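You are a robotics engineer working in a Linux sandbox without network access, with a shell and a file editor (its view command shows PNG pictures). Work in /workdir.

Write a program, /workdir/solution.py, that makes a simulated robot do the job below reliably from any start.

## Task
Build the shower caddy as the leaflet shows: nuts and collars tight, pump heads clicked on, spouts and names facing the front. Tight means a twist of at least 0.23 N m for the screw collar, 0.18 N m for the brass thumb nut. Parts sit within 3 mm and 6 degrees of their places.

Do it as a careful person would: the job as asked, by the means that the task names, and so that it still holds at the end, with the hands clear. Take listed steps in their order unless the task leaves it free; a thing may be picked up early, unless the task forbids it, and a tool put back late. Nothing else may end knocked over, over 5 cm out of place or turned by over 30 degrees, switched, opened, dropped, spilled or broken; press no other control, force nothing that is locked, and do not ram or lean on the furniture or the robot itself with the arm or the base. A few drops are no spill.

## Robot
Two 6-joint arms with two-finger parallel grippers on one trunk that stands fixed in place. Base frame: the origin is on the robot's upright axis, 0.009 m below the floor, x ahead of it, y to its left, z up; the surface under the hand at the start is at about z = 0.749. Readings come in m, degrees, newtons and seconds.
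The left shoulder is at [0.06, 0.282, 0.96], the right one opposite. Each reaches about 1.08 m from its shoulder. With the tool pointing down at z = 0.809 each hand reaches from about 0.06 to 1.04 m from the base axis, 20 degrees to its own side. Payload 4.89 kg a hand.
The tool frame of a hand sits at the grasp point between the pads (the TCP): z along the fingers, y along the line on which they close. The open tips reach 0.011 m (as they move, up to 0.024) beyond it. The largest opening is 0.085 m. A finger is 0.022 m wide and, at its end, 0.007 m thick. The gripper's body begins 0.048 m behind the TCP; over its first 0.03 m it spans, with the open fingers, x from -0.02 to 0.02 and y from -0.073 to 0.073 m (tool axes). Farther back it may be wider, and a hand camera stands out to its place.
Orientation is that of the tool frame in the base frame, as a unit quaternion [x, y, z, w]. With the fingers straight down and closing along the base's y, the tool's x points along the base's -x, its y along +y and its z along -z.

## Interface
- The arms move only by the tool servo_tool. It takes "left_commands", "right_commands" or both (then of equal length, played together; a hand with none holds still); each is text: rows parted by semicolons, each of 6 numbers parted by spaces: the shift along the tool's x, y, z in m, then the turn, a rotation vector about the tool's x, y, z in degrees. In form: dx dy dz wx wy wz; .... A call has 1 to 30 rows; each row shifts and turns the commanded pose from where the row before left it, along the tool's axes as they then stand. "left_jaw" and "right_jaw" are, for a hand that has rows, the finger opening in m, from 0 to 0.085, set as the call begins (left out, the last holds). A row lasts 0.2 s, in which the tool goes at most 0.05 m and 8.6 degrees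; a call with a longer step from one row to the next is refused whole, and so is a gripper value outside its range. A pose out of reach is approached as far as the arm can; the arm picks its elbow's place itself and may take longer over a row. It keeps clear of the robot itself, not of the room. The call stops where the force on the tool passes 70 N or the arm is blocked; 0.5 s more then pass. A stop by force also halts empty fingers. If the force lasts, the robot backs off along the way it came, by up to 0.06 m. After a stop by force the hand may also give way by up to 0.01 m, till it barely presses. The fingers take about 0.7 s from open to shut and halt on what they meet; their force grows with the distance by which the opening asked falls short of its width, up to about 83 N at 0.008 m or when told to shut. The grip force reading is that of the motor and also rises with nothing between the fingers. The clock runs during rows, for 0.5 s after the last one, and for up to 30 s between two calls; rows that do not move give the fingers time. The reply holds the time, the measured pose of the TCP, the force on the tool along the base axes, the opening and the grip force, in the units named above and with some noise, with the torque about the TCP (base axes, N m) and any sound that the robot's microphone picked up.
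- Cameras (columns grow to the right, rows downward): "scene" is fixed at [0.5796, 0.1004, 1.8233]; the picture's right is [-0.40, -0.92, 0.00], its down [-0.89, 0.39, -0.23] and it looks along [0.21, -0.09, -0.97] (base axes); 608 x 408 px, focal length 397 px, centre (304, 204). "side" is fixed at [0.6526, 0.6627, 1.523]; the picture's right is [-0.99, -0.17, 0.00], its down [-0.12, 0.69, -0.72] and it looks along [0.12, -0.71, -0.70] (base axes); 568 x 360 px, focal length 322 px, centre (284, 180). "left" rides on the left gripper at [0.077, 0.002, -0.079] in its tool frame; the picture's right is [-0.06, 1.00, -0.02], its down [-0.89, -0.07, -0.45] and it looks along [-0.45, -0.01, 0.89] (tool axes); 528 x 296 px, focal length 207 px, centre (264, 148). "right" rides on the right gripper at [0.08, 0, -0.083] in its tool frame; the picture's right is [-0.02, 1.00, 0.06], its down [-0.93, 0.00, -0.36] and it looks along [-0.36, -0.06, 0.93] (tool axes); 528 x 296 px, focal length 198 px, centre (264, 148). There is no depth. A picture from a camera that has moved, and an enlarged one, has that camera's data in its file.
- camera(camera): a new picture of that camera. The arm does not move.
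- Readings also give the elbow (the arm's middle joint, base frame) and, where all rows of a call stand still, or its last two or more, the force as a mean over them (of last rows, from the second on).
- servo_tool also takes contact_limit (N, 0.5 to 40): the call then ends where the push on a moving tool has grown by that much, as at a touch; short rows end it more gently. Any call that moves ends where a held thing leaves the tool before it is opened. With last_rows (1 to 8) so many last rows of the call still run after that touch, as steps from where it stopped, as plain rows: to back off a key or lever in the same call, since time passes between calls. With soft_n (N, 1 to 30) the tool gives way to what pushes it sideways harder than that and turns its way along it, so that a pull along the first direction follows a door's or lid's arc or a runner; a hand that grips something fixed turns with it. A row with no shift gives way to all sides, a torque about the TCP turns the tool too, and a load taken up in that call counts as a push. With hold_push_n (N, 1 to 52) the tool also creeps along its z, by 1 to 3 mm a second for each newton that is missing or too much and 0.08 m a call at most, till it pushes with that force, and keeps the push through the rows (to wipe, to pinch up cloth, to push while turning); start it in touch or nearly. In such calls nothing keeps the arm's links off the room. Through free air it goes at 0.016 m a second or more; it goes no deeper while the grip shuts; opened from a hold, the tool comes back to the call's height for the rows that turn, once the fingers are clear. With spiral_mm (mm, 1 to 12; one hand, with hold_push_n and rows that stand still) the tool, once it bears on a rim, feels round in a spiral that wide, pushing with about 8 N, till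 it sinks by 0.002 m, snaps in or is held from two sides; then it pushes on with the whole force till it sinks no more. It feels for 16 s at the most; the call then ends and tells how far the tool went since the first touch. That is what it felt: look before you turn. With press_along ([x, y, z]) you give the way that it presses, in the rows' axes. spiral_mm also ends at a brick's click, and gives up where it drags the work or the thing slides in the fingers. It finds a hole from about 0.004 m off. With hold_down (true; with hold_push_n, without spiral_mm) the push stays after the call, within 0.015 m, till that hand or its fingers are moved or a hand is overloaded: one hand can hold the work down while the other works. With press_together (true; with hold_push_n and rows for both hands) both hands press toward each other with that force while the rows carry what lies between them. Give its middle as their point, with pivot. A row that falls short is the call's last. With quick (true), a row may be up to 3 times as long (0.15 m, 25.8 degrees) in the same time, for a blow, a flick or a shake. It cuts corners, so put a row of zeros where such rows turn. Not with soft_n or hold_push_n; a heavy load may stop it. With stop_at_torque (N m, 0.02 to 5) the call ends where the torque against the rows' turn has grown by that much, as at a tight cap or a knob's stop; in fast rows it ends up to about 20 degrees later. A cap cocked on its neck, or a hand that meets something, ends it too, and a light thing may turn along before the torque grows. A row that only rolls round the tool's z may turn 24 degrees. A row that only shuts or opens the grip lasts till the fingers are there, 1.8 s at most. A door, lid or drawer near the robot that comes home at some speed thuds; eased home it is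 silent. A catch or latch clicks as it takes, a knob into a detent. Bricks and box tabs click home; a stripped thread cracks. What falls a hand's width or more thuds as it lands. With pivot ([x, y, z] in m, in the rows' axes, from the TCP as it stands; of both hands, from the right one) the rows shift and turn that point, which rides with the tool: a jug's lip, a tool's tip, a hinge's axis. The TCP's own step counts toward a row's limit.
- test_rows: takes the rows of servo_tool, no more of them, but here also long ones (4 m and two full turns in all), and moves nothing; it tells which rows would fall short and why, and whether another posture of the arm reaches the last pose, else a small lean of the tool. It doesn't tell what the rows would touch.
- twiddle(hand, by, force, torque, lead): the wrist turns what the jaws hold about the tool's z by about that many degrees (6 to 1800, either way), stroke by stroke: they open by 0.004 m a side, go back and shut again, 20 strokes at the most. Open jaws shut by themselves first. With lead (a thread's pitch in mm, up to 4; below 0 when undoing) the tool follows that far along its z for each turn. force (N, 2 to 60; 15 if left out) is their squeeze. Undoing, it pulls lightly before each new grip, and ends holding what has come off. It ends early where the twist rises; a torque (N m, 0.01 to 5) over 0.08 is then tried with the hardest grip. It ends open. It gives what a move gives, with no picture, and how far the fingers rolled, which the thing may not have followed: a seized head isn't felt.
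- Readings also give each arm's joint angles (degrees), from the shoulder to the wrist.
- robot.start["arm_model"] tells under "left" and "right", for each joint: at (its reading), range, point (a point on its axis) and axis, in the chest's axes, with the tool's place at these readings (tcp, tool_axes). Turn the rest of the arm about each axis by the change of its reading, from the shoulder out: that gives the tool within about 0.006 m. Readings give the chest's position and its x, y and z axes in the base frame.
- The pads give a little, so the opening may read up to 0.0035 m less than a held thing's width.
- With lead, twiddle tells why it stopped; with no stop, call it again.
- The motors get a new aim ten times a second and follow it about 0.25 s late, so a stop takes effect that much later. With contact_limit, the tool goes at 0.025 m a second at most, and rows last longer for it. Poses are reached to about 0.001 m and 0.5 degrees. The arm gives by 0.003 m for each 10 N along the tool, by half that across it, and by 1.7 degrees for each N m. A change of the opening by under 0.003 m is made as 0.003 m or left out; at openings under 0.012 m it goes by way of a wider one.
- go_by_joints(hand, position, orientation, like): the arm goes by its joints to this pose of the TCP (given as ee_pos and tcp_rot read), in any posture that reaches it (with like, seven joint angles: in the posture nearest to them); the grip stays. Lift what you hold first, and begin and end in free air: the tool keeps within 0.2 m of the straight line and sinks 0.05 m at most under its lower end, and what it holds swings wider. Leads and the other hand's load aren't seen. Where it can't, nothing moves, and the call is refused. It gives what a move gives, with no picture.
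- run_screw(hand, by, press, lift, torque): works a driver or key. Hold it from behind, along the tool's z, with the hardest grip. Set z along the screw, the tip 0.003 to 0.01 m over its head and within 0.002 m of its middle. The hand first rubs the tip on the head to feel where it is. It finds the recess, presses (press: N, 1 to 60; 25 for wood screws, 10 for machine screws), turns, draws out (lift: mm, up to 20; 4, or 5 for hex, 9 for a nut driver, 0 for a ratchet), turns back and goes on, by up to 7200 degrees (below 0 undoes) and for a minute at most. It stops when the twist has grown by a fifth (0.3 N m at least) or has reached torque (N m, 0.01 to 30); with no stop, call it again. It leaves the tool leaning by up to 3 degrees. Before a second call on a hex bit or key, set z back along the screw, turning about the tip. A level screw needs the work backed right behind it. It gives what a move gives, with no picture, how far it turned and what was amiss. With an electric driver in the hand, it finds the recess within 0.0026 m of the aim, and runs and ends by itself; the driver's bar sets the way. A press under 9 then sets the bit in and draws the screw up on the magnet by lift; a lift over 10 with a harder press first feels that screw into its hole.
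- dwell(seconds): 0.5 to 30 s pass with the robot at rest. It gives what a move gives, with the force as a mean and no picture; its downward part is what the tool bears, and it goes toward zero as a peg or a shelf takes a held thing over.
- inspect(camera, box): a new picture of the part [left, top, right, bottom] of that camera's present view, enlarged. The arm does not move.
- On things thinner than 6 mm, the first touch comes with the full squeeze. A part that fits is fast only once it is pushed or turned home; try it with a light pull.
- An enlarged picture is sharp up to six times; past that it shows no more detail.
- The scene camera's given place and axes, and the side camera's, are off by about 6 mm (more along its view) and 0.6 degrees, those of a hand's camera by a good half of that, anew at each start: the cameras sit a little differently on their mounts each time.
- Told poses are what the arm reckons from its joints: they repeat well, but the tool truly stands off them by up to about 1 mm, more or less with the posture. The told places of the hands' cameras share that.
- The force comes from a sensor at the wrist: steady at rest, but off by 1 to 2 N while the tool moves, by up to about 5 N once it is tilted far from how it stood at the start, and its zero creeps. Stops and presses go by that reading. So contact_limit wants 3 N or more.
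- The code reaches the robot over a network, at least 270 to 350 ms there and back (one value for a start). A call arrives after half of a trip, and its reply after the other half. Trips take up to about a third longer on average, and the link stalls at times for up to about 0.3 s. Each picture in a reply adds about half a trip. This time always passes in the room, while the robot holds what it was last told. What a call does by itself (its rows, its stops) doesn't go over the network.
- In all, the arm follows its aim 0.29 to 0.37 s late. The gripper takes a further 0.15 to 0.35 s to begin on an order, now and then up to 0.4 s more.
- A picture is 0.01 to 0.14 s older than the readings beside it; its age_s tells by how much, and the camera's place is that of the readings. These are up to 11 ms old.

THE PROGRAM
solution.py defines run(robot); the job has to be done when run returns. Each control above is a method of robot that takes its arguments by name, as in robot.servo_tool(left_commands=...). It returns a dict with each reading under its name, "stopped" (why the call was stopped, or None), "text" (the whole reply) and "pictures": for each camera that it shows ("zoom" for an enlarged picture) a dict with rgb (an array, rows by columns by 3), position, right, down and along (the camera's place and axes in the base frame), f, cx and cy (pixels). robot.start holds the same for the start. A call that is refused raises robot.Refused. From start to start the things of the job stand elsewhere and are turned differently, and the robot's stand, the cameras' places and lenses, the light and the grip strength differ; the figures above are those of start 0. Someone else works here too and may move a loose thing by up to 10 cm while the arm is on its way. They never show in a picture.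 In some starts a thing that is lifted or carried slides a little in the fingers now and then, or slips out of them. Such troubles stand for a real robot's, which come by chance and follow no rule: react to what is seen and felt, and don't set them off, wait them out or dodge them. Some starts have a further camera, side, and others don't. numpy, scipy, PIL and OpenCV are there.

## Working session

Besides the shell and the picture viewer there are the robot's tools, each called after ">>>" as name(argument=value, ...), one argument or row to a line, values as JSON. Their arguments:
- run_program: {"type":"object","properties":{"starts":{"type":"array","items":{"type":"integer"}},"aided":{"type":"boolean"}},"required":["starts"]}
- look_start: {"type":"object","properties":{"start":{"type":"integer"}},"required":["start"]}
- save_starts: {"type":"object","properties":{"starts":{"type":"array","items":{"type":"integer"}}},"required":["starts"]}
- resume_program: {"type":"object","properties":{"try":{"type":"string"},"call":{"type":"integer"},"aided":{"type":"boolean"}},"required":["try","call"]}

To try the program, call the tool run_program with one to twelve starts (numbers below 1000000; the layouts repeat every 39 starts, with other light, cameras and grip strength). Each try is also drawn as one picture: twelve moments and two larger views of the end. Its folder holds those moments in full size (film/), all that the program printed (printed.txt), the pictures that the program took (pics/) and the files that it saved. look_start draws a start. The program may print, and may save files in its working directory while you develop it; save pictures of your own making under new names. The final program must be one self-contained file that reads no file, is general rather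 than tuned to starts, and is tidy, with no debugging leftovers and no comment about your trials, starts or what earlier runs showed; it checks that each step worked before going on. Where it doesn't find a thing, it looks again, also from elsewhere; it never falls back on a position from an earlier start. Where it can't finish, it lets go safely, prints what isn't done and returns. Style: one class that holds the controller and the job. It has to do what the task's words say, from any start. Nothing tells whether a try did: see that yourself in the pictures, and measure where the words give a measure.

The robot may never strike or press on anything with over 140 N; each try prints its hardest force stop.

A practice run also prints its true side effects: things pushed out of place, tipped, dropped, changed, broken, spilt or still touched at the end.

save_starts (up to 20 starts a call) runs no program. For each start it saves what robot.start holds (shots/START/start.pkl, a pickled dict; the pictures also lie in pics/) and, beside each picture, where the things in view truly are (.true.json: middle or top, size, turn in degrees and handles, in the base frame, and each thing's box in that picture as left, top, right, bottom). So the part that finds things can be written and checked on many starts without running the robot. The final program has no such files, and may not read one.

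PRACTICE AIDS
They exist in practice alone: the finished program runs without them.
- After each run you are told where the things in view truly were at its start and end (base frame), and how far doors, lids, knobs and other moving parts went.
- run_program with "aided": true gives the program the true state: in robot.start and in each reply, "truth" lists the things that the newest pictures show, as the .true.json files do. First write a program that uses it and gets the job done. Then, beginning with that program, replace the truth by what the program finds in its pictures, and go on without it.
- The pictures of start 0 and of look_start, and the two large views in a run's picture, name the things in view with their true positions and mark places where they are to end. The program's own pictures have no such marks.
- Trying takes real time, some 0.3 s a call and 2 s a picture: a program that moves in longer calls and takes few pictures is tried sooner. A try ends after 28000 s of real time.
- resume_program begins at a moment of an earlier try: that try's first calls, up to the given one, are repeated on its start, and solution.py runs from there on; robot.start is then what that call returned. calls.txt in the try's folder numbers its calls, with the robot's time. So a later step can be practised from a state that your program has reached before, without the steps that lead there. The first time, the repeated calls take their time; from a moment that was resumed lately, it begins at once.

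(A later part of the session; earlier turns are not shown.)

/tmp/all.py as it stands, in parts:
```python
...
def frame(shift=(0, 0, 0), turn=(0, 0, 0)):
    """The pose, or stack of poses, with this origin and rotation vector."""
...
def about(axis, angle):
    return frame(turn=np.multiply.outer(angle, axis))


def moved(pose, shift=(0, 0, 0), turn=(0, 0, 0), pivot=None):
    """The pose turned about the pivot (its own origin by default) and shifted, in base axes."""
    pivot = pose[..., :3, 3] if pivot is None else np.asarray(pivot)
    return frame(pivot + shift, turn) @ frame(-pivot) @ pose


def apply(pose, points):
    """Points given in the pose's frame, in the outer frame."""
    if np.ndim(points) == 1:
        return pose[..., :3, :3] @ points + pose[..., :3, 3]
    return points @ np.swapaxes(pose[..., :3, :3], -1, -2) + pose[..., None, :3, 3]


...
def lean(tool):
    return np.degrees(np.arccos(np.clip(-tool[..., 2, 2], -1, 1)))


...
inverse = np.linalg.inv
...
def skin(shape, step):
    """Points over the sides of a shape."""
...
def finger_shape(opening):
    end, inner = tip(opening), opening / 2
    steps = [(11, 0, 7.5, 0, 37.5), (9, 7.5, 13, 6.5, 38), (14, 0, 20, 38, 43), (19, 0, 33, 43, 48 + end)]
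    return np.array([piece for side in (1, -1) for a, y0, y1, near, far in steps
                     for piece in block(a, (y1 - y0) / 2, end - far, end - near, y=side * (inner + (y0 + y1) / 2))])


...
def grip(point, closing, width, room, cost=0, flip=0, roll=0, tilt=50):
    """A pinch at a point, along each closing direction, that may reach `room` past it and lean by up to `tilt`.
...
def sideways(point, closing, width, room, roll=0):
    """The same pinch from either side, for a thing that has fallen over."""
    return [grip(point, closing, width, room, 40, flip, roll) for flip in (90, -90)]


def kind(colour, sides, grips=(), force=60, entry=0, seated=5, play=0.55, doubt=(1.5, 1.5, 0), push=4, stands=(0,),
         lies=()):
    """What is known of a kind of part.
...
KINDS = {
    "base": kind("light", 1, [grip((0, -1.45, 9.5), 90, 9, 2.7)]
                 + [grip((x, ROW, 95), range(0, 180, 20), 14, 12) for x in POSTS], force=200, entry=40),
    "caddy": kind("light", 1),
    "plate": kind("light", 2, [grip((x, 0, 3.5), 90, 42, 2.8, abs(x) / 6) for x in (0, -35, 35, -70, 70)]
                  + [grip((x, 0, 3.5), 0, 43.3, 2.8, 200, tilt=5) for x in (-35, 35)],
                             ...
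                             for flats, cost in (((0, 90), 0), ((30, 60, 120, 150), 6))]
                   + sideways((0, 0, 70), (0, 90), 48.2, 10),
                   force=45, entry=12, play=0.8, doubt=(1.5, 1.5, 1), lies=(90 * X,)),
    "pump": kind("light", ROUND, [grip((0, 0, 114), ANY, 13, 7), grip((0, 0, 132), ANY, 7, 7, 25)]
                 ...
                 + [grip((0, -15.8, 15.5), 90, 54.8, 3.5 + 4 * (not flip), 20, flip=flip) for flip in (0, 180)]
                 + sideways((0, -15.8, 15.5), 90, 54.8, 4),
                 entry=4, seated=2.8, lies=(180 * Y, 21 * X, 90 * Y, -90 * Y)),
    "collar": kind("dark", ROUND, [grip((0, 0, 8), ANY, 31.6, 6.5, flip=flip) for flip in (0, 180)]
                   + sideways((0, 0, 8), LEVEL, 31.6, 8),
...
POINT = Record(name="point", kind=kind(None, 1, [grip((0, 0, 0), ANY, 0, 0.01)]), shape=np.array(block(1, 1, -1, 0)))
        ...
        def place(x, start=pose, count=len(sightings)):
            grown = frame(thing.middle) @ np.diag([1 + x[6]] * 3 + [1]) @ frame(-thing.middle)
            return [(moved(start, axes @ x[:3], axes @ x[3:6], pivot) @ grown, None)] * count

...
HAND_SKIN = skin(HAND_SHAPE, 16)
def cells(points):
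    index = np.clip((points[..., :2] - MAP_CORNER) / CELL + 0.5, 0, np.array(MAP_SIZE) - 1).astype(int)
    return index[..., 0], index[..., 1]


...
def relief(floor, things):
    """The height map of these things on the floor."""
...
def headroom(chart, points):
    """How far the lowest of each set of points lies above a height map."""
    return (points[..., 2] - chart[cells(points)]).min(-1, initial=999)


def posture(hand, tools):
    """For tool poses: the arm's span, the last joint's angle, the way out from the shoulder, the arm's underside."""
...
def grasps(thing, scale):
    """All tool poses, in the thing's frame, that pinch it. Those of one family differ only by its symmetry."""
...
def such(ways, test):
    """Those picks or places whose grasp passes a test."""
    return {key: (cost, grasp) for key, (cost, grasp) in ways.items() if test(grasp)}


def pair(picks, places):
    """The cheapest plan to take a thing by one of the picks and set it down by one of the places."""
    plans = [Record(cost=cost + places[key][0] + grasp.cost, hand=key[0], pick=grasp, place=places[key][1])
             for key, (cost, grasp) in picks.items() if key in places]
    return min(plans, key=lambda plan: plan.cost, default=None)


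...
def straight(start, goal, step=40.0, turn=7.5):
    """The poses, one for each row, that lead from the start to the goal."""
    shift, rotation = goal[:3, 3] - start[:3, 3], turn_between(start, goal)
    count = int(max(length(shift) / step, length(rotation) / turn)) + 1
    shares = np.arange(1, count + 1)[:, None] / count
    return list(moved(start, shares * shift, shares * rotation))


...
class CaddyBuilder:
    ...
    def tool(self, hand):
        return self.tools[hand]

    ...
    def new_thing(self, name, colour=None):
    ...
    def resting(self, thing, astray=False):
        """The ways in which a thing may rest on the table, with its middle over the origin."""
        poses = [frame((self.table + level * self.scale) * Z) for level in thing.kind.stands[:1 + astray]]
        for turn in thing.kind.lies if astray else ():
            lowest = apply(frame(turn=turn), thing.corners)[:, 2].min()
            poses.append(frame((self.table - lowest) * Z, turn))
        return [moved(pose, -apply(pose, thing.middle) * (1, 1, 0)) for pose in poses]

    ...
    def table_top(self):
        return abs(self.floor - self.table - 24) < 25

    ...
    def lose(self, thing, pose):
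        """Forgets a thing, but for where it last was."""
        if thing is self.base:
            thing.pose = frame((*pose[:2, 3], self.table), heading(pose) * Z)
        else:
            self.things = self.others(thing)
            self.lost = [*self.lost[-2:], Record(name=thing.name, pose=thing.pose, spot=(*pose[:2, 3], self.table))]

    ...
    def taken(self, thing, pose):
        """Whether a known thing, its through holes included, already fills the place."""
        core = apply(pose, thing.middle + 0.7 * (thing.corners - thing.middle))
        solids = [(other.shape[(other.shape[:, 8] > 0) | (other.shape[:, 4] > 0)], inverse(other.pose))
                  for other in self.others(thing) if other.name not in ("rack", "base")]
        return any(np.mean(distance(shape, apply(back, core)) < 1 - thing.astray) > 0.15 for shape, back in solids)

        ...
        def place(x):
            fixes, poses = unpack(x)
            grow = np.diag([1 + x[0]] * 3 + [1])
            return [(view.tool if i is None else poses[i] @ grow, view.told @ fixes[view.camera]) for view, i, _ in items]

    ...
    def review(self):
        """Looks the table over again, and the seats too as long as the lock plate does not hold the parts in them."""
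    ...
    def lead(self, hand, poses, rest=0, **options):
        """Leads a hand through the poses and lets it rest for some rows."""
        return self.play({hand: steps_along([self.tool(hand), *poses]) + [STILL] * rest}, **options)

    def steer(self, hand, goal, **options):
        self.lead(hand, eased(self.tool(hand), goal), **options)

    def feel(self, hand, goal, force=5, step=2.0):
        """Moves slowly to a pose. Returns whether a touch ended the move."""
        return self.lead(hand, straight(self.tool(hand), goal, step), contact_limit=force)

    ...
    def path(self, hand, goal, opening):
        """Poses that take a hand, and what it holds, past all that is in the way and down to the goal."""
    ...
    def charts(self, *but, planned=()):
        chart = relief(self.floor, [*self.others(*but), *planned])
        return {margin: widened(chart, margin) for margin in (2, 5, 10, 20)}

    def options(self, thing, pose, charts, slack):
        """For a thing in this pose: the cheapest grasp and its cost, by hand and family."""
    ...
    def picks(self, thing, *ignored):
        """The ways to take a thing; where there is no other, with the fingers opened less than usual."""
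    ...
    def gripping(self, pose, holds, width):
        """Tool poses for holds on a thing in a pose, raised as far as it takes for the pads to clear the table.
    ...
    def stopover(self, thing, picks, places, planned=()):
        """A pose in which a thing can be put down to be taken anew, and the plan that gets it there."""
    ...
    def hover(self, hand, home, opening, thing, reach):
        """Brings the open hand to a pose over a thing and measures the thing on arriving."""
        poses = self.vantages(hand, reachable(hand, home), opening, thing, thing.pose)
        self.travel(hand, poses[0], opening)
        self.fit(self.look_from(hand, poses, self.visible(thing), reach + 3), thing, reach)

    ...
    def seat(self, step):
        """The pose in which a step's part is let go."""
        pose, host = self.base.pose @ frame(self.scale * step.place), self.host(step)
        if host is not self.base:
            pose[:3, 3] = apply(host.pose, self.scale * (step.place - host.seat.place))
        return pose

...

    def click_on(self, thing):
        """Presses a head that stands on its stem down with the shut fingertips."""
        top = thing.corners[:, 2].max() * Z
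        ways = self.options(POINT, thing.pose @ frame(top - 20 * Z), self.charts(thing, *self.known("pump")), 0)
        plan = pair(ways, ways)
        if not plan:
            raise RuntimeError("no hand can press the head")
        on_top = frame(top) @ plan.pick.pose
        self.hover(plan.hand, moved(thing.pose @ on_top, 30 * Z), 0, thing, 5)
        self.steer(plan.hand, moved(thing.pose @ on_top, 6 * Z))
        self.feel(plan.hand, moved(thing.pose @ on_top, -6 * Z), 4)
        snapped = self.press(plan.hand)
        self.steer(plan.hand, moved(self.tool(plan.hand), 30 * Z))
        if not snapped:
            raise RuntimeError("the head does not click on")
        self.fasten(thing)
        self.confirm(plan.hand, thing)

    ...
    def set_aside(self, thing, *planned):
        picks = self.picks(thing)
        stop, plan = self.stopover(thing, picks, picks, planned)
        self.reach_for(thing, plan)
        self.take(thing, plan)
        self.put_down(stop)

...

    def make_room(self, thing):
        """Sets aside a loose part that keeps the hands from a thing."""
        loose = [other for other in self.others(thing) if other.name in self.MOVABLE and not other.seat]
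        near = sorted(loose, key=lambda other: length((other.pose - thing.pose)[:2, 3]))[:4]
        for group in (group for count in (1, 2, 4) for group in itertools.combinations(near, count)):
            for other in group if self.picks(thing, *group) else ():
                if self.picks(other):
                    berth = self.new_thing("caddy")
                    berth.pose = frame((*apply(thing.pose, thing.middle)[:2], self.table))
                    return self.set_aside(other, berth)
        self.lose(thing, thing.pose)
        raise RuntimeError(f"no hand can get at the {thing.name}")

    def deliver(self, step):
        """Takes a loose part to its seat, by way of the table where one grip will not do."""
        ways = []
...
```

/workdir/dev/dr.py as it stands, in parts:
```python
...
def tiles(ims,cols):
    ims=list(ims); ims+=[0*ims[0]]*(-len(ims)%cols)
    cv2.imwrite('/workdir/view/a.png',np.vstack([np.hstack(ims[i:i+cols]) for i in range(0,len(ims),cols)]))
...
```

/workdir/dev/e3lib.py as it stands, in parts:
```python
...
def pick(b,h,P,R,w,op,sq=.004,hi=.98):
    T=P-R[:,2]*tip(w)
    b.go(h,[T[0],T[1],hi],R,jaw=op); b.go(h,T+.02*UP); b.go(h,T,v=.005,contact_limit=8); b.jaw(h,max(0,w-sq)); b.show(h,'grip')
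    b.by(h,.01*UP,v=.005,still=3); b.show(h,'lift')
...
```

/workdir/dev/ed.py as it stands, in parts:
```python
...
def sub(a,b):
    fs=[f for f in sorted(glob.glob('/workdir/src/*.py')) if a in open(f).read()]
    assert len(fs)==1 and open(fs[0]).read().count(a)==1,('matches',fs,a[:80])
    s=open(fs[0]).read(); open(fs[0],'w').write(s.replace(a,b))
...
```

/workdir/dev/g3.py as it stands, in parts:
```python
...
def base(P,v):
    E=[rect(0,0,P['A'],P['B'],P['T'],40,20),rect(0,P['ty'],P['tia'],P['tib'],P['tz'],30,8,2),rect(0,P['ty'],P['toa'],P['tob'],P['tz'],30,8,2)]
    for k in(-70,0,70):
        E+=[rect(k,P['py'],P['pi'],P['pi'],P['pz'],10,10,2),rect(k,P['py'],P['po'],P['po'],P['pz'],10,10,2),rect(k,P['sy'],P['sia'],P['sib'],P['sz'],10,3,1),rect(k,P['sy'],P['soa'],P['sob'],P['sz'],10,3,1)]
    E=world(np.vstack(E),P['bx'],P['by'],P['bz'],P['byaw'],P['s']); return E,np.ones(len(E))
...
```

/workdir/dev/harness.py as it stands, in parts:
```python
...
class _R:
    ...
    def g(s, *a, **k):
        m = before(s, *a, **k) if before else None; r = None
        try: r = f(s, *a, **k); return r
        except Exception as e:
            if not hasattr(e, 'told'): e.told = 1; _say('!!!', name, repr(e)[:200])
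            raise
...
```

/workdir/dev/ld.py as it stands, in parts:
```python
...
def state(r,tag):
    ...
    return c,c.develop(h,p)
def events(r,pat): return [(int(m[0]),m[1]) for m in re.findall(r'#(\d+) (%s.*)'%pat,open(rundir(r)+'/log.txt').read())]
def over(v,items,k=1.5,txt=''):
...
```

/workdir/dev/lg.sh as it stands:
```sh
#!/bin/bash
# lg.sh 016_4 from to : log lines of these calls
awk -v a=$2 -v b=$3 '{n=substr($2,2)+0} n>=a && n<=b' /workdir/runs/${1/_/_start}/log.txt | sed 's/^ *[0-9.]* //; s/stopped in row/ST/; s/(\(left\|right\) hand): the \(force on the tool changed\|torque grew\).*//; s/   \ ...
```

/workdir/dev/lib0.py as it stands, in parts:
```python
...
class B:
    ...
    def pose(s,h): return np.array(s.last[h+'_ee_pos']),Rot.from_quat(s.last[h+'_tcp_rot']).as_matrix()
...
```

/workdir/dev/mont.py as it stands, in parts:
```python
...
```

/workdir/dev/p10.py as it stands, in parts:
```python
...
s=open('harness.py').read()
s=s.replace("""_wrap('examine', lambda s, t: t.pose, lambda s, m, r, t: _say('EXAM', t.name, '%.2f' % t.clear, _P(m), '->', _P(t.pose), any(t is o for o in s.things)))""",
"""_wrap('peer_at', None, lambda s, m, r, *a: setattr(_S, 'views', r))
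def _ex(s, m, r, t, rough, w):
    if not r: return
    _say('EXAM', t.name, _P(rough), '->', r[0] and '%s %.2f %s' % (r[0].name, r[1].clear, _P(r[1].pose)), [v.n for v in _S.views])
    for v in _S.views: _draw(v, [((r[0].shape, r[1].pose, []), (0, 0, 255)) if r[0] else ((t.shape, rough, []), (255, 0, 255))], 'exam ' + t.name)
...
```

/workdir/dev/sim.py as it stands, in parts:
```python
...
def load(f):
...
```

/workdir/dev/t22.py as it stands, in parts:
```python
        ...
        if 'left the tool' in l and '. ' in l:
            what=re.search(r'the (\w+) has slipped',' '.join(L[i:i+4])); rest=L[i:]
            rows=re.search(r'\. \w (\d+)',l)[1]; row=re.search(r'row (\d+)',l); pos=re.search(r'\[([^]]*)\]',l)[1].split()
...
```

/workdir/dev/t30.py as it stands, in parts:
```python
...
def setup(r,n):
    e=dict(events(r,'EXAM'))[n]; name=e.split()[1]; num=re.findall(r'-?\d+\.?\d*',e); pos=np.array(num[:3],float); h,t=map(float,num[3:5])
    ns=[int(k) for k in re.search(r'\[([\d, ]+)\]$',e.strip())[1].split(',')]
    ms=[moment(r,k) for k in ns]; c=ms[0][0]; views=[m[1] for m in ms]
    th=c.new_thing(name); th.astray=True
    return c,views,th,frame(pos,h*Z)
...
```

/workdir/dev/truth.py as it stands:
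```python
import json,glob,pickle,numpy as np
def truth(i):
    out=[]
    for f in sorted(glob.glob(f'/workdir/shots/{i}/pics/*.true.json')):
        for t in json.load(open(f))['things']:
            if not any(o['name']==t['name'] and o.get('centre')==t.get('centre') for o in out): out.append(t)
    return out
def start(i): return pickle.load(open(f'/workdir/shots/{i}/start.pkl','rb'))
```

View /workdir/view/a.png

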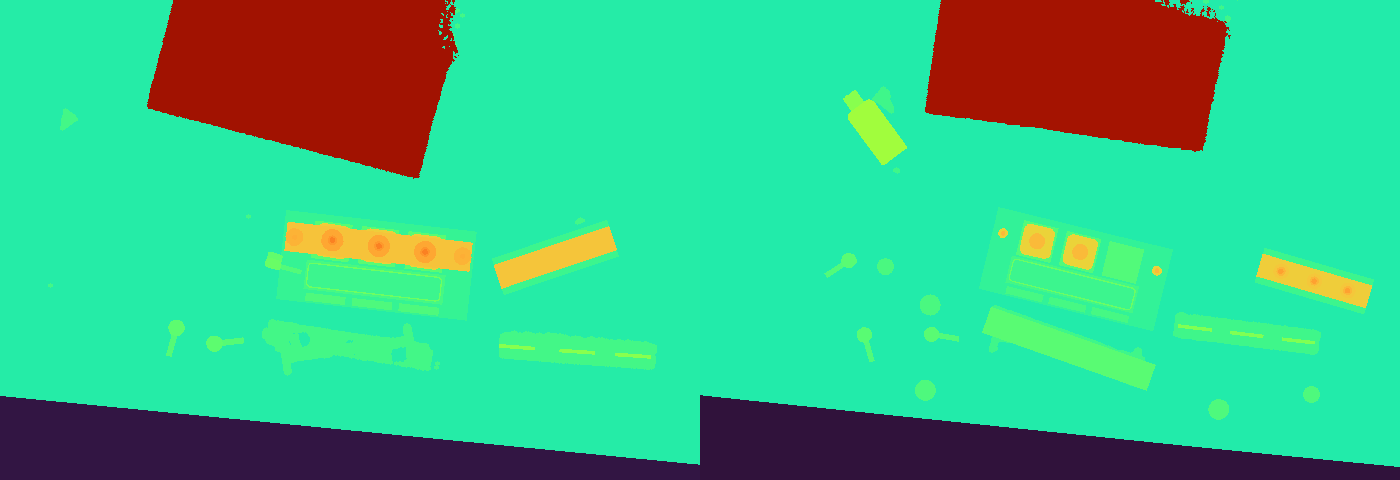

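```bash
cd /workdir/dev; cat ed.py; rm -rf src_038; cp -r ../src src_038; cat > p37.py <<'E'
from ed import *
sub('''                   + sideways((0, 0, 70), (0, 90), 48.2, 10),
''','''                   + sideways((0, 0, 70), (0, 90), 48.2, 10) + sideways((0, 0, 25), (0, 90), 48.2, 10),
''')
sub('''                 + sideways((0, -15.8, 15.5), 90, 54.8, 4),
''','''                 + sideways((0, -15.8, 15.5), 90, 54.8, 4)
                 + [grip((0, 0, 9.75), 0, 19.5, 5, 60, flip, roll=90) for flip in (0, 180)],
''')
E
python3 p37.py; cat > t42.py <<'E'
from ld import *
for r,tag,name in (('038_143','look0476','head'),('038_151','look0147','bottle')):
    c=state(r,tag); c.grasps={}; t=[t for t in c.things if t.name==name and t.astray][0]; t.kind=KINDS[name]
    step=[s for s in c.steps if s.name==name and s.colour in (None,t.colour)][-1]
    for leg in range(4):
        t0=time.process_time(); picks=c.picks(t); places=c.options(t,c.seat(step),c.charts(t),c.RELEASE)
        places=such(places,lambda g:g.hold.width==t.kind.grips[0].width)
        print(r,'picks',len(picks),'slack',t.slack)
        p=pair(picks,places)
        if p or not picks: print('  direct',p and (p.hand,p.pick.tilt)); break
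        stop,p=c.stopover(t,picks,places); T=t.pose@p.pick.pose
        print('  ',p.hand,p.pick.width,p.pick.point,'tilt',p.pick.tilt,'lean %.0f'%lean(T),'->',stop[:3,3],stop[:3,2],'lean %.0f'%lean(stop@p.place.pose),'%.1fs'%(time.process_time()-t0)); t.pose=stop
E
python3 t42.py
```

```text
import glob
def sub(a,b):
    fs=[f for f in sorted(glob.glob('/workdir/src/*.py')) if a in open(f).read()]
    assert len(fs)==1 and open(fs[0]).read().count(a)==1,('matches',fs,a[:80])
    s=open(fs[0]).read(); open(fs[0],'w').write(s.replace(a,b))
def method(name,new):
    """replace a def (any indent) by new text; empty text deletes it"""
    import re
    hits=[]
    for f in sorted(glob.glob('/workdir/src/*.py')):
        s=open(f).read()
        for m in re.finditer(r'^( {0,4})def %s\(.*\n(?:\n*\1 .*\n)*'%name,s,re.M): hits.append((f,s,m))
    assert len(hits)==1,(name,len(hits))
    f,s,m=hits[0]; new=new.strip('\n')
    open(f,'w').write(s[:m.start()]+new+'\n'+s[m.end():] if new else s[:m.start()].rstrip('\n')+'\n'+s[m.end():])
038_143 picks 0 slack 6
  direct None
038_151 picks 12 slack 14
   left 45.48686705817688 [ 0.    0.   23.59] tilt 40 lean 41 -> [724.92 177.9  759.49] [-0.5   0.87  0.  ] lean 40 2.7s
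038_151 picks 138 slack 14
  direct ('left', np.int64(-40))
```

```bash
cd /workdir/dev; sed -i "s/c=state(r,tag); t=\(.*\)$/c=state(r,tag); t=\1; t.kind=KINDS[name]/" t40.py; python3 t40.py | head -12
```

```text
038_143 base [841.17 -40.39 746.75] -96.46900886503022 scale 1.006953161905367 table 746.3855242461948
 thing in base frame [-136.88  -13.05   10.52] [[ 0.01 -0.99 -0.16]
 [ 0.15  0.16 -0.98]
 [ 0.99 -0.01  0.15]]
  w 20 left n 42 reach 40 minspan 775 fingers ok 0 body ok 6 best body -999.0
  w 20 right n 42 reach 12 minspan 736 fingers ok 0 body ok 0 best body -999.0
  w 55 left n 60 reach 18 minspan 575 fingers ok 0 body ok 9 best body -999.0
  w 55 right n 60 reach 26 minspan 736 fingers ok 0 body ok 18 best body -999.0
038_151 base [835.55 -39.62 735.73] -103.68391073772014 scale 0.9437109348169476 table 736.7453711970652
 thing in base frame [-368.84  145.24   25.27] [[-0.64  0.01 -0.77]
 [-0.77 -0.02  0.64]
 [-0.01  1.    0.02]]
```

```bash
cd /workdir/dev; cat > t43.py <<'E'
from ld import *
c=state('038_143','look0476'); t=[t for t in c.things if t.name=='head' and t.astray][0]
ch=c.charts(t); B=inverse(c.base.pose)
for room in (5,3,1):
    t.kind=kind('dark',1,[grip((0,0,9.75),0,19.5,room,60,f,roll=90) for f in (0,180)])
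    G=grasps(t,c.scale); w=G[0].width; T=c.gripping(t.pose,np.array([x.pose for x in G]),w)
    for g,TT in zip(G,T):
        if lean(TT)>52 or g.tilt%10: continue
        p=posture('left',TT); F=apply(TT,skin(finger_shape(w+6),6)); Bd=np.concatenate([apply(TT,HAND_SKIN),p.underside])
        f=F[:,2]-ch[2][cells(F)]; b=Bd[:,2]-ch[10][cells(Bd)]
        if b.min()>-20: print(room,g.closing,g.tilt,'span %.0f spin %.0f'%(p.span,p.spin),'f %.1f'%f.min(),apply(B,F[f.argmin()]),'b %.1f'%b.min(),apply(B,Bd[b.argmin()]))
E
python3 t43.py
```

```text
5 0 -50 span 775 spin 113 f -99.0 [-140.3     8.57   13.81] b 4.4 [-284.25   23.61    4.17]
5 0 -40 span 772 spin 108 f -100.7 [-140.24    8.29   12.06] b 27.7 [-283.26   27.06   27.38]
5 0 -30 span 772 spin 103 f -102.8 [-140.75    8.05   10.  ] b -1.2 [-148.99   27.21  126.69]
5 180 30 span 772 spin -77 f -102.8 [-140.75    8.05   10.  ] b 1.8 [-137.34   20.14  132.73]
5 180 40 span 772 spin -72 f -100.7 [-140.24    8.29   12.06] b 15.6 [-145.79   23.17  143.51]
5 180 50 span 775 spin -67 f -99.0 [-140.3     8.57   13.81] b 24.7 [-204.2    57.87   35.45]
3 0 -50 span 775 spin 113 f -92.5 [-136.83    9.03   20.32] b 6.4 [-284.58   23.97    6.15]
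3 0 -40 span 773 spin 108 f -98.7 [-139.86    8.54   14.05] b 29.6 [-282.88   27.31   29.37]
3 0 -30 span 772 spin 103 f -100.8 [-139.58    8.17   12.  ] b 0.8 [-147.82   27.33  128.7 ]
3 180 30 span 772 spin -77 f -100.8 [-139.58    8.17   12.  ] b 3.8 [-136.17   20.26  134.73]
3 180 40 span 773 spin -72 f -98.7 [-139.86    8.54   14.05] b 17.6 [-145.41   23.42  145.5 ]
3 180 50 span 775 spin -67 f -92.5 [-136.83    9.03   20.32] b 26.7 [-204.53   58.23   37.43]
1 0 -50 span 776 spin 114 f -90.5 [-137.16    9.39   22.3 ] b 8.4 [-284.91   24.33    8.14]
1 0 -40 span 773 spin 108 f -96.7 [-139.49    8.79   16.05] b 31.6 [-282.51   27.56   31.37]
1 0 -30 span 773 spin 103 f -98.8 [-138.41    8.3    14.01] b 2.8 [-146.65   27.46  130.7 ]
1 180 30 span 773 spin -77 f -98.8 [-138.41    8.3    14.01] b 5.8 [-135.     20.39  136.74]
1 180 40 span 773 spin -72 f -96.7 [-139.49    8.79   16.05] b 19.6 [-145.04   23.67  147.5 ]
1 180 50 span 776 spin -66 f -90.5 [-137.16    9.39   22.3 ] b 28.6 [-204.86   58.59   39.42]
```

```bash
cd /workdir/dev; grep -l drag_clear src_0*/*.py p2*.py; python3 - <<'E'
import re,glob
for f in glob.glob('/workdir/dev/src_030/*.py'):
    s=open(f).read()
    for n in ('drag_clear','poke'):
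        m=re.search(r'^( {0,4})def %s\(.*\n(?:\n*\1 .*\n)*'%n,s,re.M)
        if m: print(m[0])
E
cat dr.py; cat harness.py; cat rs.sh; ls /workdir/runs | tail -30 | tr '\n' ' '
```

```text
src_030/f_move.py
src_030/g_job.py
p22.py
p23.py
    def drag_clear(self, thing):
        """Hooks the fingertips into the tray, or the plate's middle hole, and draws it to where there is room."""
        charts, sole, top = self.charts(thing), underside(thing.shape[:1]), frame(thing.corners[:, 2].max() * Z)
        flat = frame((*thing.pose[:2, 3], self.table), heading(thing.pose) * Z)
        for reach, turn in itertools.product((25, 45, 70, 100), range(90, 450, 30)):
            shift = reach * (flat @ about(Z, turn))[:3, 0]
            way, goal = moved(thing.pose, np.outer(np.linspace(0.3, 1, 8), shift)), moved(flat, shift)
            if (headroom(charts[2], apply(way, sole)).min() < -4 or not self.table_top()[cells(apply(goal, sole))].all()
                    or not self.options(thing, goal, charts, 2 * self.APPROACH)):
                continue
            plan = pair(*(such(self.options(POINT, moved(pose @ top, -5 * Z), charts, 0),
                               lambda grasp: 25 < abs(grasp.tilt) < 50) for pose in (thing.pose, way[-1])))
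            if plan:
                self.poke(thing, plan.hand, top @ plan.pick.pose, 4.6)
                self.feel(plan.hand, moved(self.tool(plan.hand), shift + 6 * unit(shift)), 15, 5)
                self.steer(plan.hand, moved(self.tool(plan.hand), 40 * Z))
                thing.pose = goal
                return True
        return False

    def poke(self, thing, hand, tool, depth):
        """Feels down with the shut fingertips, as far as a depth under a tool pose given in the thing's frame."""
        self.hover(hand, moved(thing.pose @ tool, np.clip(thing.radius, 25, 80) * Z), 0, thing, 5)
        self.steer(hand, moved(thing.pose @ tool, 6 * Z))
        self.feel(hand, moved(thing.pose @ tool, -depth * Z), 4)

from ld import *
def drops(name,runs='036'):
    for d in sorted(glob.glob('/workdir/runs/%s_start*'%runs)):
        r=d.split('/')[-1].replace('_start','_'); pres=sorted(int(f[-8:-4]) for f in glob.glob(d+'/ov/pre*.pkl'))
        for n,e in events(r,'DROP '+name):
            p=[k for k in pres if k>=n]
            if p: yield r,p[0],e
def tiles(ims,cols):
    ims=list(ims); ims+=[0*ims[0]]*(-len(ims)%cols)
    cv2.imwrite('/workdir/view/a.png',np.vstack([np.hstack(ims[i:i+cols]) for i in range(0,len(ims),cols)]))
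def scene(r,n,k=6):
    c=state(r,'pre%04d'%n); z=zooms(r); fs=[z[k] for k in sorted(z) if k>n][:28]
    return c,c.develop((['left','right']*3+['scene'])[k],stitched(fs[4*k:4*k+4]))
if __name__=='__main__':
    ims=[]
    for r,n,e in drops(*sys.argv[1:3]):
        print(r,n,e); c,v=scene(r,n); ims.append(crop(v,c.base.pose[:3,3],200,[],380,'%s:%d'%(r,n)))
    tiles(ims,4)


# ======================= dev harness
import time as _t, pickle as _p, os as _os, traceback as _tb
np.set_printoptions(precision=1, suppress=True, linewidth=200)
_log = open('log.txt', 'w', buffering=1); _S = Record(n=0, c=None, k=0, t0=_t.time()); _os.makedirs('ov', exist_ok=True)
def _say(*a): print('%6.1f #%d' % (_S.c.reading['time_s'], _S.n), *a, file=_log)
def _P(p): return '%s h%.1f t%.1f' % (p[:3, 3], heading(p), np.degrees(np.arccos(min(1, p[2, 2]))))
class _R:
    def __init__(s, r): s.r = r; s.start = r.start; s.Refused = r.Refused
    def __getattr__(s, name):
        def f(**k):
            r = getattr(s.r, name)(**k); _S.n += 1
            if name == 'servo_tool':
                h = 'left' if 'left_commands' in k else 'right'
                ex = [l.replace("; the commanded pose now lies on the row's line, as far along as the tool got", '')[:170] for l in r['text'].split('\n') if not l.startswith(('left_', 'right_', 'chest', 'time_s', 'left joints', 'right joints'))]
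                print('%6.1f #%d   .' % (r['time_s'], _S.n), h[0], k[h + '_commands'].count(';') + 1, *[a[:5] + '=%.3g' % v for a, v in k.items() if not isinstance(v, (str, list))], 1000 * np.array(r[h + '_ee_pos']), 'F', np.array(r[h + '_contact_force']), 'T', *r[h + '_wrist_torque'], 'gap %.1f %.0f' % (1000 * r[h + '_finger_gap'], r[h + '_gripper_force']), 'e%.0f s%.0f' % tuple(r[h + '_joint angles'][3::3]), *ex, file=_log)
            elif 'truth' in r: _S.truth = r['truth']
            return r
        return f
def _draw(view, items, tag):
    im = cv2.resize((255 * view.light[..., ::-1] ** .42).clip(0, 255).astype('u1'), None, fx=1.5, fy=1.5, interpolation=cv2.INTER_CUBIC) if not hasattr(view, 'im') else view.im
    for (shape, pose, others), c in items:
        for u in project(view, apply(pose, seen_edges(view, shape, pose, view.blockers + others, 6)[:, :3])): cv2.circle(im, tuple(np.round(((u + .5) * 1.5 - .5) * 16).astype(int)), 14, c, -1, cv2.LINE_AA, 4)
    cv2.putText(im, '%d %s' % (view.n, tag), (4, 42 if hasattr(view, 'im') else 20), 0, .7, (0, 255, 255), 2); view.im = im
    cv2.imwrite('ov/%04d.jpg' % view.n, im)
def _wrap(name, before=None, after=None):
    f = getattr(CaddyBuilder, name)
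    def g(s, *a, **k):
        m = before(s, *a, **k) if before else None; r = None
        try: r = f(s, *a, **k); return r
        except Exception as e:
            if not hasattr(e, 'told'): e.told = 1; _say('!!!', name, repr(e)[:200])
            raise
        finally:
            if after: after(s, m, r, *a, **k)
    setattr(CaddyBuilder, name, g)
_refine = refine
def refine(*a, **k):
    r = _refine(*a, **k); _S.clear = r[0]; return r
def _dump(s, tag): _p.dump({k: v for k, v in vars(s).items() if k not in ('robot', 'grasps', 'lens', 'reading') and (k != 'floor' or tag == 'first')} | ({'lens': s.lens} if tag == 'first' else {}) | {'reading': {k: v for k, v in s.reading.items() if k != 'pictures'}}, open('ov/%s.pkl' % tag, 'wb'))
def _fit(s, m, r, views, thing, *a, **k):
    mid = Z * 115 * s.scale if thing.name == 'pump' else thing.middle
    _say('fit', thing.name, thing.colour, '%.2f' % _S.clear, _P(thing.pose), 'moved', apply(thing.pose - m, mid), turn_between(m, thing.pose), [v.n for v in views])
    for view in views: _draw(view, [((thing.shape, thing.pose, s.screens(thing, thing.pose)), (0, 0, 255))], '%s %.2f' % (thing.name, _S.clear))
_wrap('fit', lambda s, v, t, *a, **k: t.pose, _fit)
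def _cg(s, m, r, view, *a):
    if not s.held: return
    t = s.held.thing; _say('grip', t.name, '%.2f' % _S.clear, 'foot', (s.held.offset - m)[:3, 3], turn_between(m, s.held.offset)); _draw(view, [((t.shape, s.in_hand(), []), (0, 255, 0))], 'held %.2f' % _S.clear)
_wrap('check_grip', lambda s, *a: s.held.offset, _cg)
_wrap('close_up', None, lambda s, *a, **k: _dump(s, '%04d' % _S.n)); _wrap('develop', None, lambda s, m, r, *a: setattr(r, 'n', _S.n))
_wrap('reach_for', lambda s, t, p: _say('HOVER', t.name, t.colour, _P(t.pose), p.hand, 'tilt', p.pick.tilt, 'closing', p.pick.closing, p.place.closing, 'at', p.pick.point, 'cost %.0f' % p.cost))
_wrap('install', lambda s: _say('== STEP', s.left_to_do()[0].name, s.left_to_do()[0].colour, s.left_to_do()[0].place, 'real %.0f cpu %.0f' % (_t.time() - _S.t0, _t.process_time())))
def _fl(s, *a):
    _say('LOOK s=%.4f z=%.1f' % (s.scale, s.table), 'missing', [(t.name, t.colour) for g in s.missing() for t in g]); _dump(s, 'first' if not _S.k else 'look%04d' % _S.n); _S.k += 1
_wrap('first_look', None, _fl); _wrap('review', lambda s, *a: _dump(s, 'pre%04d' % _S.n), _fl)
_wrap('base_move', None, lambda s, m, r: _say('BASE', _P(s.base.pose), '->', r and (_P(r.caddy.pose), [t.name for t in r.in_the_way], [(p.hand, p.pick.tilt) for p in r.plans], r.lift)))
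_wrap('stroke_plan', None, lambda s, m, r, t: r and _say('SCREW', r[0], 'tilt', r[1].tilt, 'arc', 10 * len(r[2]) - 10))
_wrap('feel', None, lambda s, m, r, h, goal, *a, **k: _say('feel', r, (s.tool(h) - goal)[:3, 3]))
_wrap('seek', None, lambda s, m, r, seat: s.held and _say('SEEK', r, (s.in_hand() - seat)[:3, 3], turn_between(seat, s.in_hand())))
_wrap('peer_at', None, lambda s, m, r, *a: setattr(_S, 'views', r))
def _ex(s, m, r, t, rough, w):
    if not r: return
    if r[0]: r[0].ex = 1
    _say('EXAM', t.name, _P(rough), '->', r[0] and '%s %.2f %s' % (r[0].name, r[1].clear, _P(r[1].pose)), [v.n for v in _S.views])
    for v in _S.views: _draw(v, [((r[0].shape, r[1].pose, []), (0, 0, 255)) if r[0] else ((t.shape, rough, []), (255, 0, 255))], 'exam ' + t.name)
_wrap('examine', None, _ex)
_travel = CaddyBuilder.travel; _S.rng = None
def _tr(s, hand, goal, jaw=None):
    D = globals().get('DROP', [])
    if s.held and s.held.thing.name in D and not hasattr(s.held.thing, 'ex') and not s.held.thing.astray:
        D.remove(s.held.thing.name); _S.rng = _S.rng or np.random.default_rng(int(s.table * 1000)); way = s.path(hand, goal, s.gap(hand))
        k = min(int(_S.rng.integers(4, 13)), max(len(way) - 2, 1)); s.lead(hand, way[:k]); _say('DROP', s.held.thing.name, _P(s.in_hand()))
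        s.lead(hand, way[k:k + 4] or way[-1:], jaw=s.gap(hand) + 9); s.dropped()
    _travel(s, hand, goal, jaw)
CaddyBuilder.travel = _tr
_wrap('stopover', None, lambda s, m, r, *a: r and _say('STOP', _P(r[0])))
_wrap('lettered', None, lambda s, m, r, v, t: _say('NAME', t.colour, turn_between(t.pose, r)))
_wrap('twist', None, lambda s, m, r, h: _S.tw.append(r)); _S.tw = []
_wrap('tighten', lambda s, *a: _S.tw.clear(), lambda s, m, r, h, *a: _say('TIGHT', r, 'grip %.0f' % s.reading[h + '_gripper_force'], *_S.tw))
_wrap('find_caddy', lambda s, *a: s.base.pose, lambda s, m, r, *a: _say('FOLLOW', (s.base.pose - m)[:3, 3], turn_between(m, s.base.pose)))
for _n in ('take', 'insert', 'screw', 'click_on', 'bring_base', 'put_down', 'build'): _wrap(_n)
def run(robot):
    c = _S.c = CaddyBuilder(_R(robot))
    if 'STEPS' in globals(): c.steps = [c.steps[i] for i in STEPS]
    if globals().get('LAX'):
        CaddyBuilder.screw = lambda s, t: setattr(t, 'fast', True); ps = c.persist
        def lax(s, a):
            r = ps(a)
            if not r and a == c.install:
                k = c.left_to_do()[0]; _say('!!! GAVE UP', k.name); ps(c.free_hands)
                if k.name in ('tray', 'bottle', 'plate'): return False
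                c.steps = [x for x in c.steps if x is not k and not (k.name == 'pump' and x.name in ('collar', 'head') and x.place[0] == k.place[0])]; return True
            return r
        CaddyBuilder.persist = lax
    try: c.build()
    except Exception: print('\n'.join(l[:110] for l in _tb.format_exc().split('\n') if '^^' not in l and '~~' not in l)[-700:]); return
    _say('END real %.0f cpu %.0f' % (_t.time() - _S.t0, _t.process_time())); _dump(c, 'end')
def resumed(robot, run, tag):
    """builder with the pickled state of an earlier run"""
    d = '/workdir/runs/' + run.replace('_', '_start') + '/ov/'; r = _R(robot); now = robot.start
    r.start = _p.load(open('/workdir/shots/%d/start.pkl' % (int(run.split('_')[1]) % 39), 'rb')); c = _S.c = CaddyBuilder(r)
    vars(c).update(_p.load(open(d + 'first.pkl', 'rb'))); vars(c).update(_p.load(open(d + ('%04d' % tag if isinstance(tag, int) else tag) + '.pkl', 'rb'))); c.note(now); _S.k = 0
    for t in c.things: vars(t).update({k: v for k, v in vars(c.new_thing(t.name, t.colour)).items() if k not in ('pose', 'seat', 'checked', 'fast', 'astray') or not hasattr(t, k)})
    _dump(c, 'first'); return c
#!/bin/bash
# rs.sh 024_20 [from to]: recovery summary
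./lg.sh $1 ${2:-0} ${3:-9999} 200 | grep -E "DROP|EXAM|!!!|STOP" | grep -v "has slipped" | sed -E 's/\.[0-9]*([] ])/\1/g; s/RuntimeError//; s/EXAM (\w+) \[[^]]*\] \S+ \S+ -> ([a-z]+) 0/EX \2/' | cut -c1-90
035_start129 035_start130 035_start131 035_start132 035_start134 035_start137 036_start103 036_start104 036_start105 036_start112 036_start118 036_start133 036_start138 036_start139 037_start103 037_start104 037_start112 037_start118 037_start133 037_start138 037_start141 037_start142 038_start140 038_start143 038_start144 038_start151 038_start172 038_start177 038_start178 038_start181 
```

```bash
cd /workdir/dev; cat > mc.py <<'E'
# Monte Carlo: where can a stray part not be picked?  mc.py run tag name,name n
from ld import *
import multiprocessing as mp
def job(a):
    name,seed=a; c=state(sys.argv[1],sys.argv[2]); c.grasps=G; rng=np.random.default_rng(seed)
    c.things=[t for t in c.things if not t.astray]
    t=c.new_thing(name,'green' if name in('name','bottle') else None); t.astray=True; ch=relief(c.floor,c.things)
    while True:
        rests=c.resting(t,True); rests=[r for r in rests if apply(r,t.corners)[:,2].min()<c.table+1 and not (name=='name' and r[2,2]>.9)]
        p=apply(c.base.pose,np.array([rng.uniform(-230,230),rng.uniform(-150,120),0]))*(1,1,0)
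        k=rng.integers(len(rests)); t.pose=frame(p)@about(Z,rng.uniform(0,360))@rests[k]
        S=apply(t.pose,skin(t.shape,4)); up=-headroom(ch,S); under=ch[cells(S)]-c.table
        if up<20 and np.median(under)>up-6.5: t.pose=moved(t.pose,max(np.median(under),0)*Z); break
    c.things.append(t); picks=c.picks(t); d=None
    if not picks and hasattr(c,'drag_plan'): t0=time.process_time(); d=c.drag_plan(t); d=(bool(d),time.process_time()-t0)
    return name,k,p,len(picks),d
if __name__=='__main__':
    c=state(sys.argv[1],sys.argv[2]); names=sys.argv[3].split(','); G={n:grasps(c.new_thing(n),c.scale) for n in names}
    R=list(mp.Pool(2).imap(job,[(n,i) for n in names for i in range(int(sys.argv[4]))],8)); ims=[]
    for n in names:
        r=[x for x in R if x[0]==n]; print(n,'no pick %.2f'%np.mean([x[3]==0 for x in r]),{k:'%.2f'%np.mean([x[3]==0 for x in r if x[1]==k]) for k in sorted({int(x[1]) for x in r})},'no drag either %.2f'%np.mean([x[3]==0 and not (x[4] and x[4][0]) for x in r]),'cpu max %.1f'%max([x[4][1] for x in r if x[4]],default=0))
        im=cv2.cvtColor(np.uint8(np.clip(np.sqrt(np.maximum(relief(c.floor,[t for t in c.things if not t.astray])-c.table,0))*18+40,0,255)),cv2.COLOR_GRAY2BGR)
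        for x in r: i,j=cells(x[2]); cv2.circle(im,(int(j),int(i)),3,(0,200,0) if x[3] else (0,220,255) if x[4] and x[4][0] else (0,0,255),-1)
        i,j=cells(c.base.pose[:3,3]); im=im[i-130:i+110,j-180:j+180][::-1,::-1].copy(); cv2.putText(im,n,(4,16),0,.6,(0,255,255),1); ims.append(im)
    from dr import tiles; tiles(ims,3)
E
time python3 mc.py 038_143 look0476 nut,collar,head,pump,name 200
```

```text
nut no pick 0.41 {0: '0.31', 1: '0.38', 2: '0.56', 3: '0.38'} no drag either 0.41 cpu max 0.0
collar no pick 0.40 {0: '0.35', 1: '0.34', 2: '0.49'} no drag either 0.40 cpu max 0.0
head no pick 0.41 {0: '0.33', 1: '0.51', 2: '0.40', 3: '0.42', 4: '0.44'} no drag either 0.41 cpu max 0.0
pump no pick 0.24 {0: '0.24'} no drag either 0.24 cpu max 0.0
name no pick 0.34 {0: '0.34', 1: '0.34'} no drag either 0.34 cpu max 0.0
real	0m56.625s
user	1m48.140s
sys	0m2.756s
```

View /workdir/view/a.png

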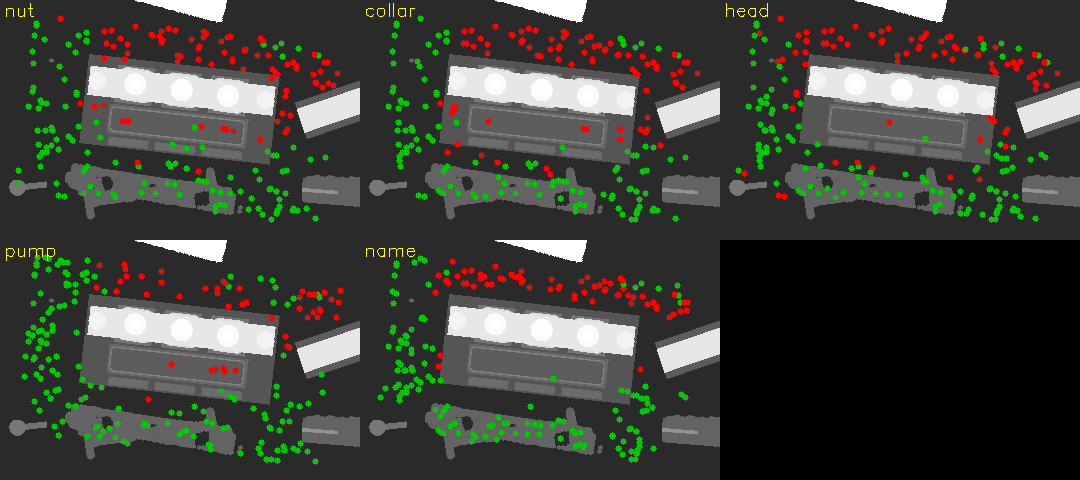

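```bash
cd /workdir/dev; cat > t44.py <<'E'
from ld import *
for d in sorted(glob.glob('/workdir/runs/0[23]*_start*')):
    r=d.split('/')[-1].replace('_start','_')
    if not os.path.exists(d+'/log.txt') or int(r[:3])<25: continue
    drops=[n for n,e in events(r,'DROP')]
    for n,e in events(r,'!!!.*has slipped'):
        if any(0<=n-k<=2 for k in drops): continue
        name=re.search(r'the (\w+) has',e)[1]; pres=sorted(int(f[-8:-4]) for f in glob.glob(d+'/ov/pre*.pkl')); p=[k for k in pres if k>=n]
        if not p or name=='base': print(r,n,name); continue
        s=pickle.load(open(d+'/ov/pre%04d.pkl'%p[0],'rb')); B=inverse(s['base'].pose); L=s['lost']; L=L[-1].spot if isinstance(L,list) else L
        ex=[x for k,x in events(r,'EXAM') if n<k<n+150 and '-> '+name in x]; hv=[x for k,x in events(r,'HOVER') if k<n][-1]
        f=lambda x:apply(B,np.array(re.findall(r'-?\d+\.?\d*',x)[:3],float)).round()
        print(r,n,name,'from',f(hv[hv.index('['):])[:2],'at',apply(B,np.array(L))[:2].round(),'found',ex and (f(ex[0].split('->')[1].split('[')[1]),ex[0].split('->')[1].split(']')[1].split()[1]))
E
python3 t44.py
```

```text
025_18 56 tray from [  62. -229.] at [  0. -83.] found (array([  21., -134.,   17.]), 't1.1')
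025_18 104 tray from [  19. -134.] at [  0. -22.] found (array([ -0., -35.,  11.]), 't14.9')
025_24 40 tray from [ -94. -204.] at [ -0. -86.] found (array([ -27., -116.,   19.]), 't0.5')
025_69 109 bottle from [-292.   62.] at [-45.  37.] found []
028_24 104 bottle from [-294.   84.] at [-115.  -74.] found (array([-206.,    0.,    1.]), 't0.0')
028_25 144 bottle from [-169.  299.] at [-170.   47.] found (array([-168.,  139.,   21.]), 't88.2')
028_25 706 name from [316.  63.] at [144. -43.] found (array([217.,  36.,   3.]), 't89.3')
028_69 105 tray from [  5. -24.] at [  0. -86.] found (array([ -0., -79.,  13.]), 't8.4')
028_69 240 plate from [  62. -139.] at [ 28. -80.] found (array([  52., -132.,   11.]), 't0.6')
028_69 674 head from [-187.  -92.] at [-146. -232.] found (array([-159., -208.,   11.]), 't84.4')
028_69 720 head from [-158. -208.] at [-158. -207.] found (array([-170., -222.,   10.]), 't83.7')
030_24 583 name from [ 270. -142.] at [ -47. -217.] found (array([ -61., -223.,    1.]), 't89.2')
030_34 126 plate from [  17. -118.] at [ 8. -5.] found (array([  6., -80.,   1.]), 't9.2')
030_38 40 tray from [  16. -221.] at [   1. -101.] found (array([   6., -145.,   19.]), 't0.6')
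030_38 589 name from [414. -79.] at [415. -78.] found (array([415., -79.,  13.]), 't0.7')
033_80 101 tray from [  5. -23.] at [ -0. -84.] found (array([ 85., -49.,  15.]), 't5.4')
033_80 198 tray
034_85 58 tray from [ -18. -215.] at [ -2. -27.] found (array([ -1., -23.,   6.]), 't5.3')
034_90 43 base
034_91 89 bottle from [-511. -102.] at [-356.  -89.] found (array([-475.,  -96.,   -0.]), 't0.2')
034_94 327 plate from [   5. -136.] at [   4. -106.] found (array([  3., -92.,   9.]), 't5.8')
034_94 479 nut from [ 389. -169.] at [81. 10.] found (array([126., -17.,   8.]), 't0.4')
034_99 211 plate from [155. 107.] at [92. 51.] found (array([102., 147.,   7.]), 't3.5')
035_129 41 base
036_105 848 head from [-121. -132.] at [-127. -136.] found (array([-136., -150.,   10.]), 't84.1')
038_143 438 head from [-336. -133.] at [-196.  -16.] found (array([-153.,   -1.,    9.]), 't81.3')
038_151 109 bottle from [-347.  137.] at [-251.   61.] found (array([-303.,  100.,   23.]), 't88.9')
038_172 41 tray from [  11. -212.] at [   1. -105.] found (array([   8., -182.,    2.]), 't1.9')
038_177 54 head from [286.  65.] at [299. 287.] found (array([303., 273.,  -1.]), 't1.0')
```

```bash
cd /workdir/dev; cat > p38.py <<'E'
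from ed import *
sub('''    def make_room(self, thing):
        """Sets aside a loose part that keeps the hands from a thing."""
''','''    def drag_plan(self, thing):
        """How to draw a thing, with the shut fingertips on its top, over nothing higher to where it can be taken."""
        charts, outside = self.charts(thing), apply(thing.pose, skin(thing.shape, 4))
        top = frame(outside[outside[:, 2] > outside[:, 2].max() - 2].mean(0))
        starts = self.options(POINT, top, charts, 0)
        for reach, turn in itertools.product((35, 60, 100), range(0, 360, 20)) if starts else ():
            shift = reach * about(Z, turn)[:3, 0]
            way = outside + np.linspace(0 * shift, shift, 21)[:, None]
            caught = np.sum(way[..., 2] < charts[2][cells(way)] - 3, axis=1)
            if (caught.max() == caught[0] and not caught[-1] and self.table_top()[cells(way + shift)].all()
                    and self.options(thing, moved(thing.pose, 0.7 * shift), charts, self.APPROACH)):
                plan = pair(starts, self.options(POINT, moved(top, shift), charts, 0))
                if plan:
                    return plan.hand, inverse(thing.pose) @ top @ plan.pick.pose, shift
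        return None

    def drag(self, thing, hand, tool, shift):
        self.touch(thing, hand, tool)
        self.lead(hand, straight(self.tool(hand), moved(self.tool(hand), shift), 4), hold_push_n=6,
                  press_along=(-self.tool(hand)[2, :3]).tolist())
        self.steer(hand, moved(self.tool(hand), 40 * Z))
        self.lose(thing, moved(thing.pose, shift))
        self.review()

    def make_room(self, thing):
        """Sets aside a loose part that keeps the hands from a thing, or else drags the thing into the open."""
''')
sub('''                    return self.set_aside(other, berth)
        self.lose(thing, thing.pose)
''','''                    return self.set_aside(other, berth)
        plan = self.drag_plan(thing)
        if plan:
            return self.drag(thing, *plan)
        self.lose(thing, thing.pose)
''')
sub('''        on_top = frame(top) @ plan.pick.pose
        self.hover(plan.hand, moved(thing.pose @ on_top, 30 * Z), 0, thing, 5)
        self.steer(plan.hand, moved(thing.pose @ on_top, 6 * Z))
        self.feel(plan.hand, moved(thing.pose @ on_top, -6 * Z), 4)
''','''        self.touch(thing, plan.hand, frame(top) @ plan.pick.pose)
''')
sub('''    def click_on(self, thing):
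''','''    def touch(self, thing, hand, tool):
        """Sets the shut fingertips on a thing, at a tool pose given in the thing's frame."""
        self.hover(hand, moved(thing.pose @ tool, np.clip(thing.radius, 30, 135) * Z), 0, thing, 5)
        self.steer(hand, moved(thing.pose @ tool, 6 * Z))
        self.feel(hand, moved(thing.pose @ tool, -6 * Z), 4)

    def click_on(self, thing):
''')
E
python3 p38.py; time python3 mc.py 038_143 look0476 nut,collar,head,pump,name 200; cat > t45.py <<'E'
from ld import *
c=state('038_143','look0476'); t=[t for t in c.things if t.name=='head' and t.astray][0]
p=c.drag_plan(t); print(p and (p[0],lean(t.pose@p[1]),p[2]))
E
python3 t45.py
```

```text
nut no pick 0.41 {0: '0.31', 1: '0.38', 2: '0.56', 3: '0.38'} no drag either 0.34 cpu max 1.3
collar no pick 0.40 {0: '0.35', 1: '0.34', 2: '0.49'} no drag either 0.30 cpu max 1.1
head no pick 0.41 {0: '0.33', 1: '0.51', 2: '0.40', 3: '0.42', 4: '0.44'} no drag either 0.28 cpu max 1.0
pump no pick 0.24 {0: '0.24'} no drag either 0.20 cpu max 1.3
name no pick 0.34 {0: '0.34', 1: '0.34'} no drag either 0.29 cpu max 1.4
('left', np.float64(25.000000000000004), array([26.81, 22.5 ,  0.  ]))
real	1m17.491s
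user	2m27.549s
sys	0m3.904s
```

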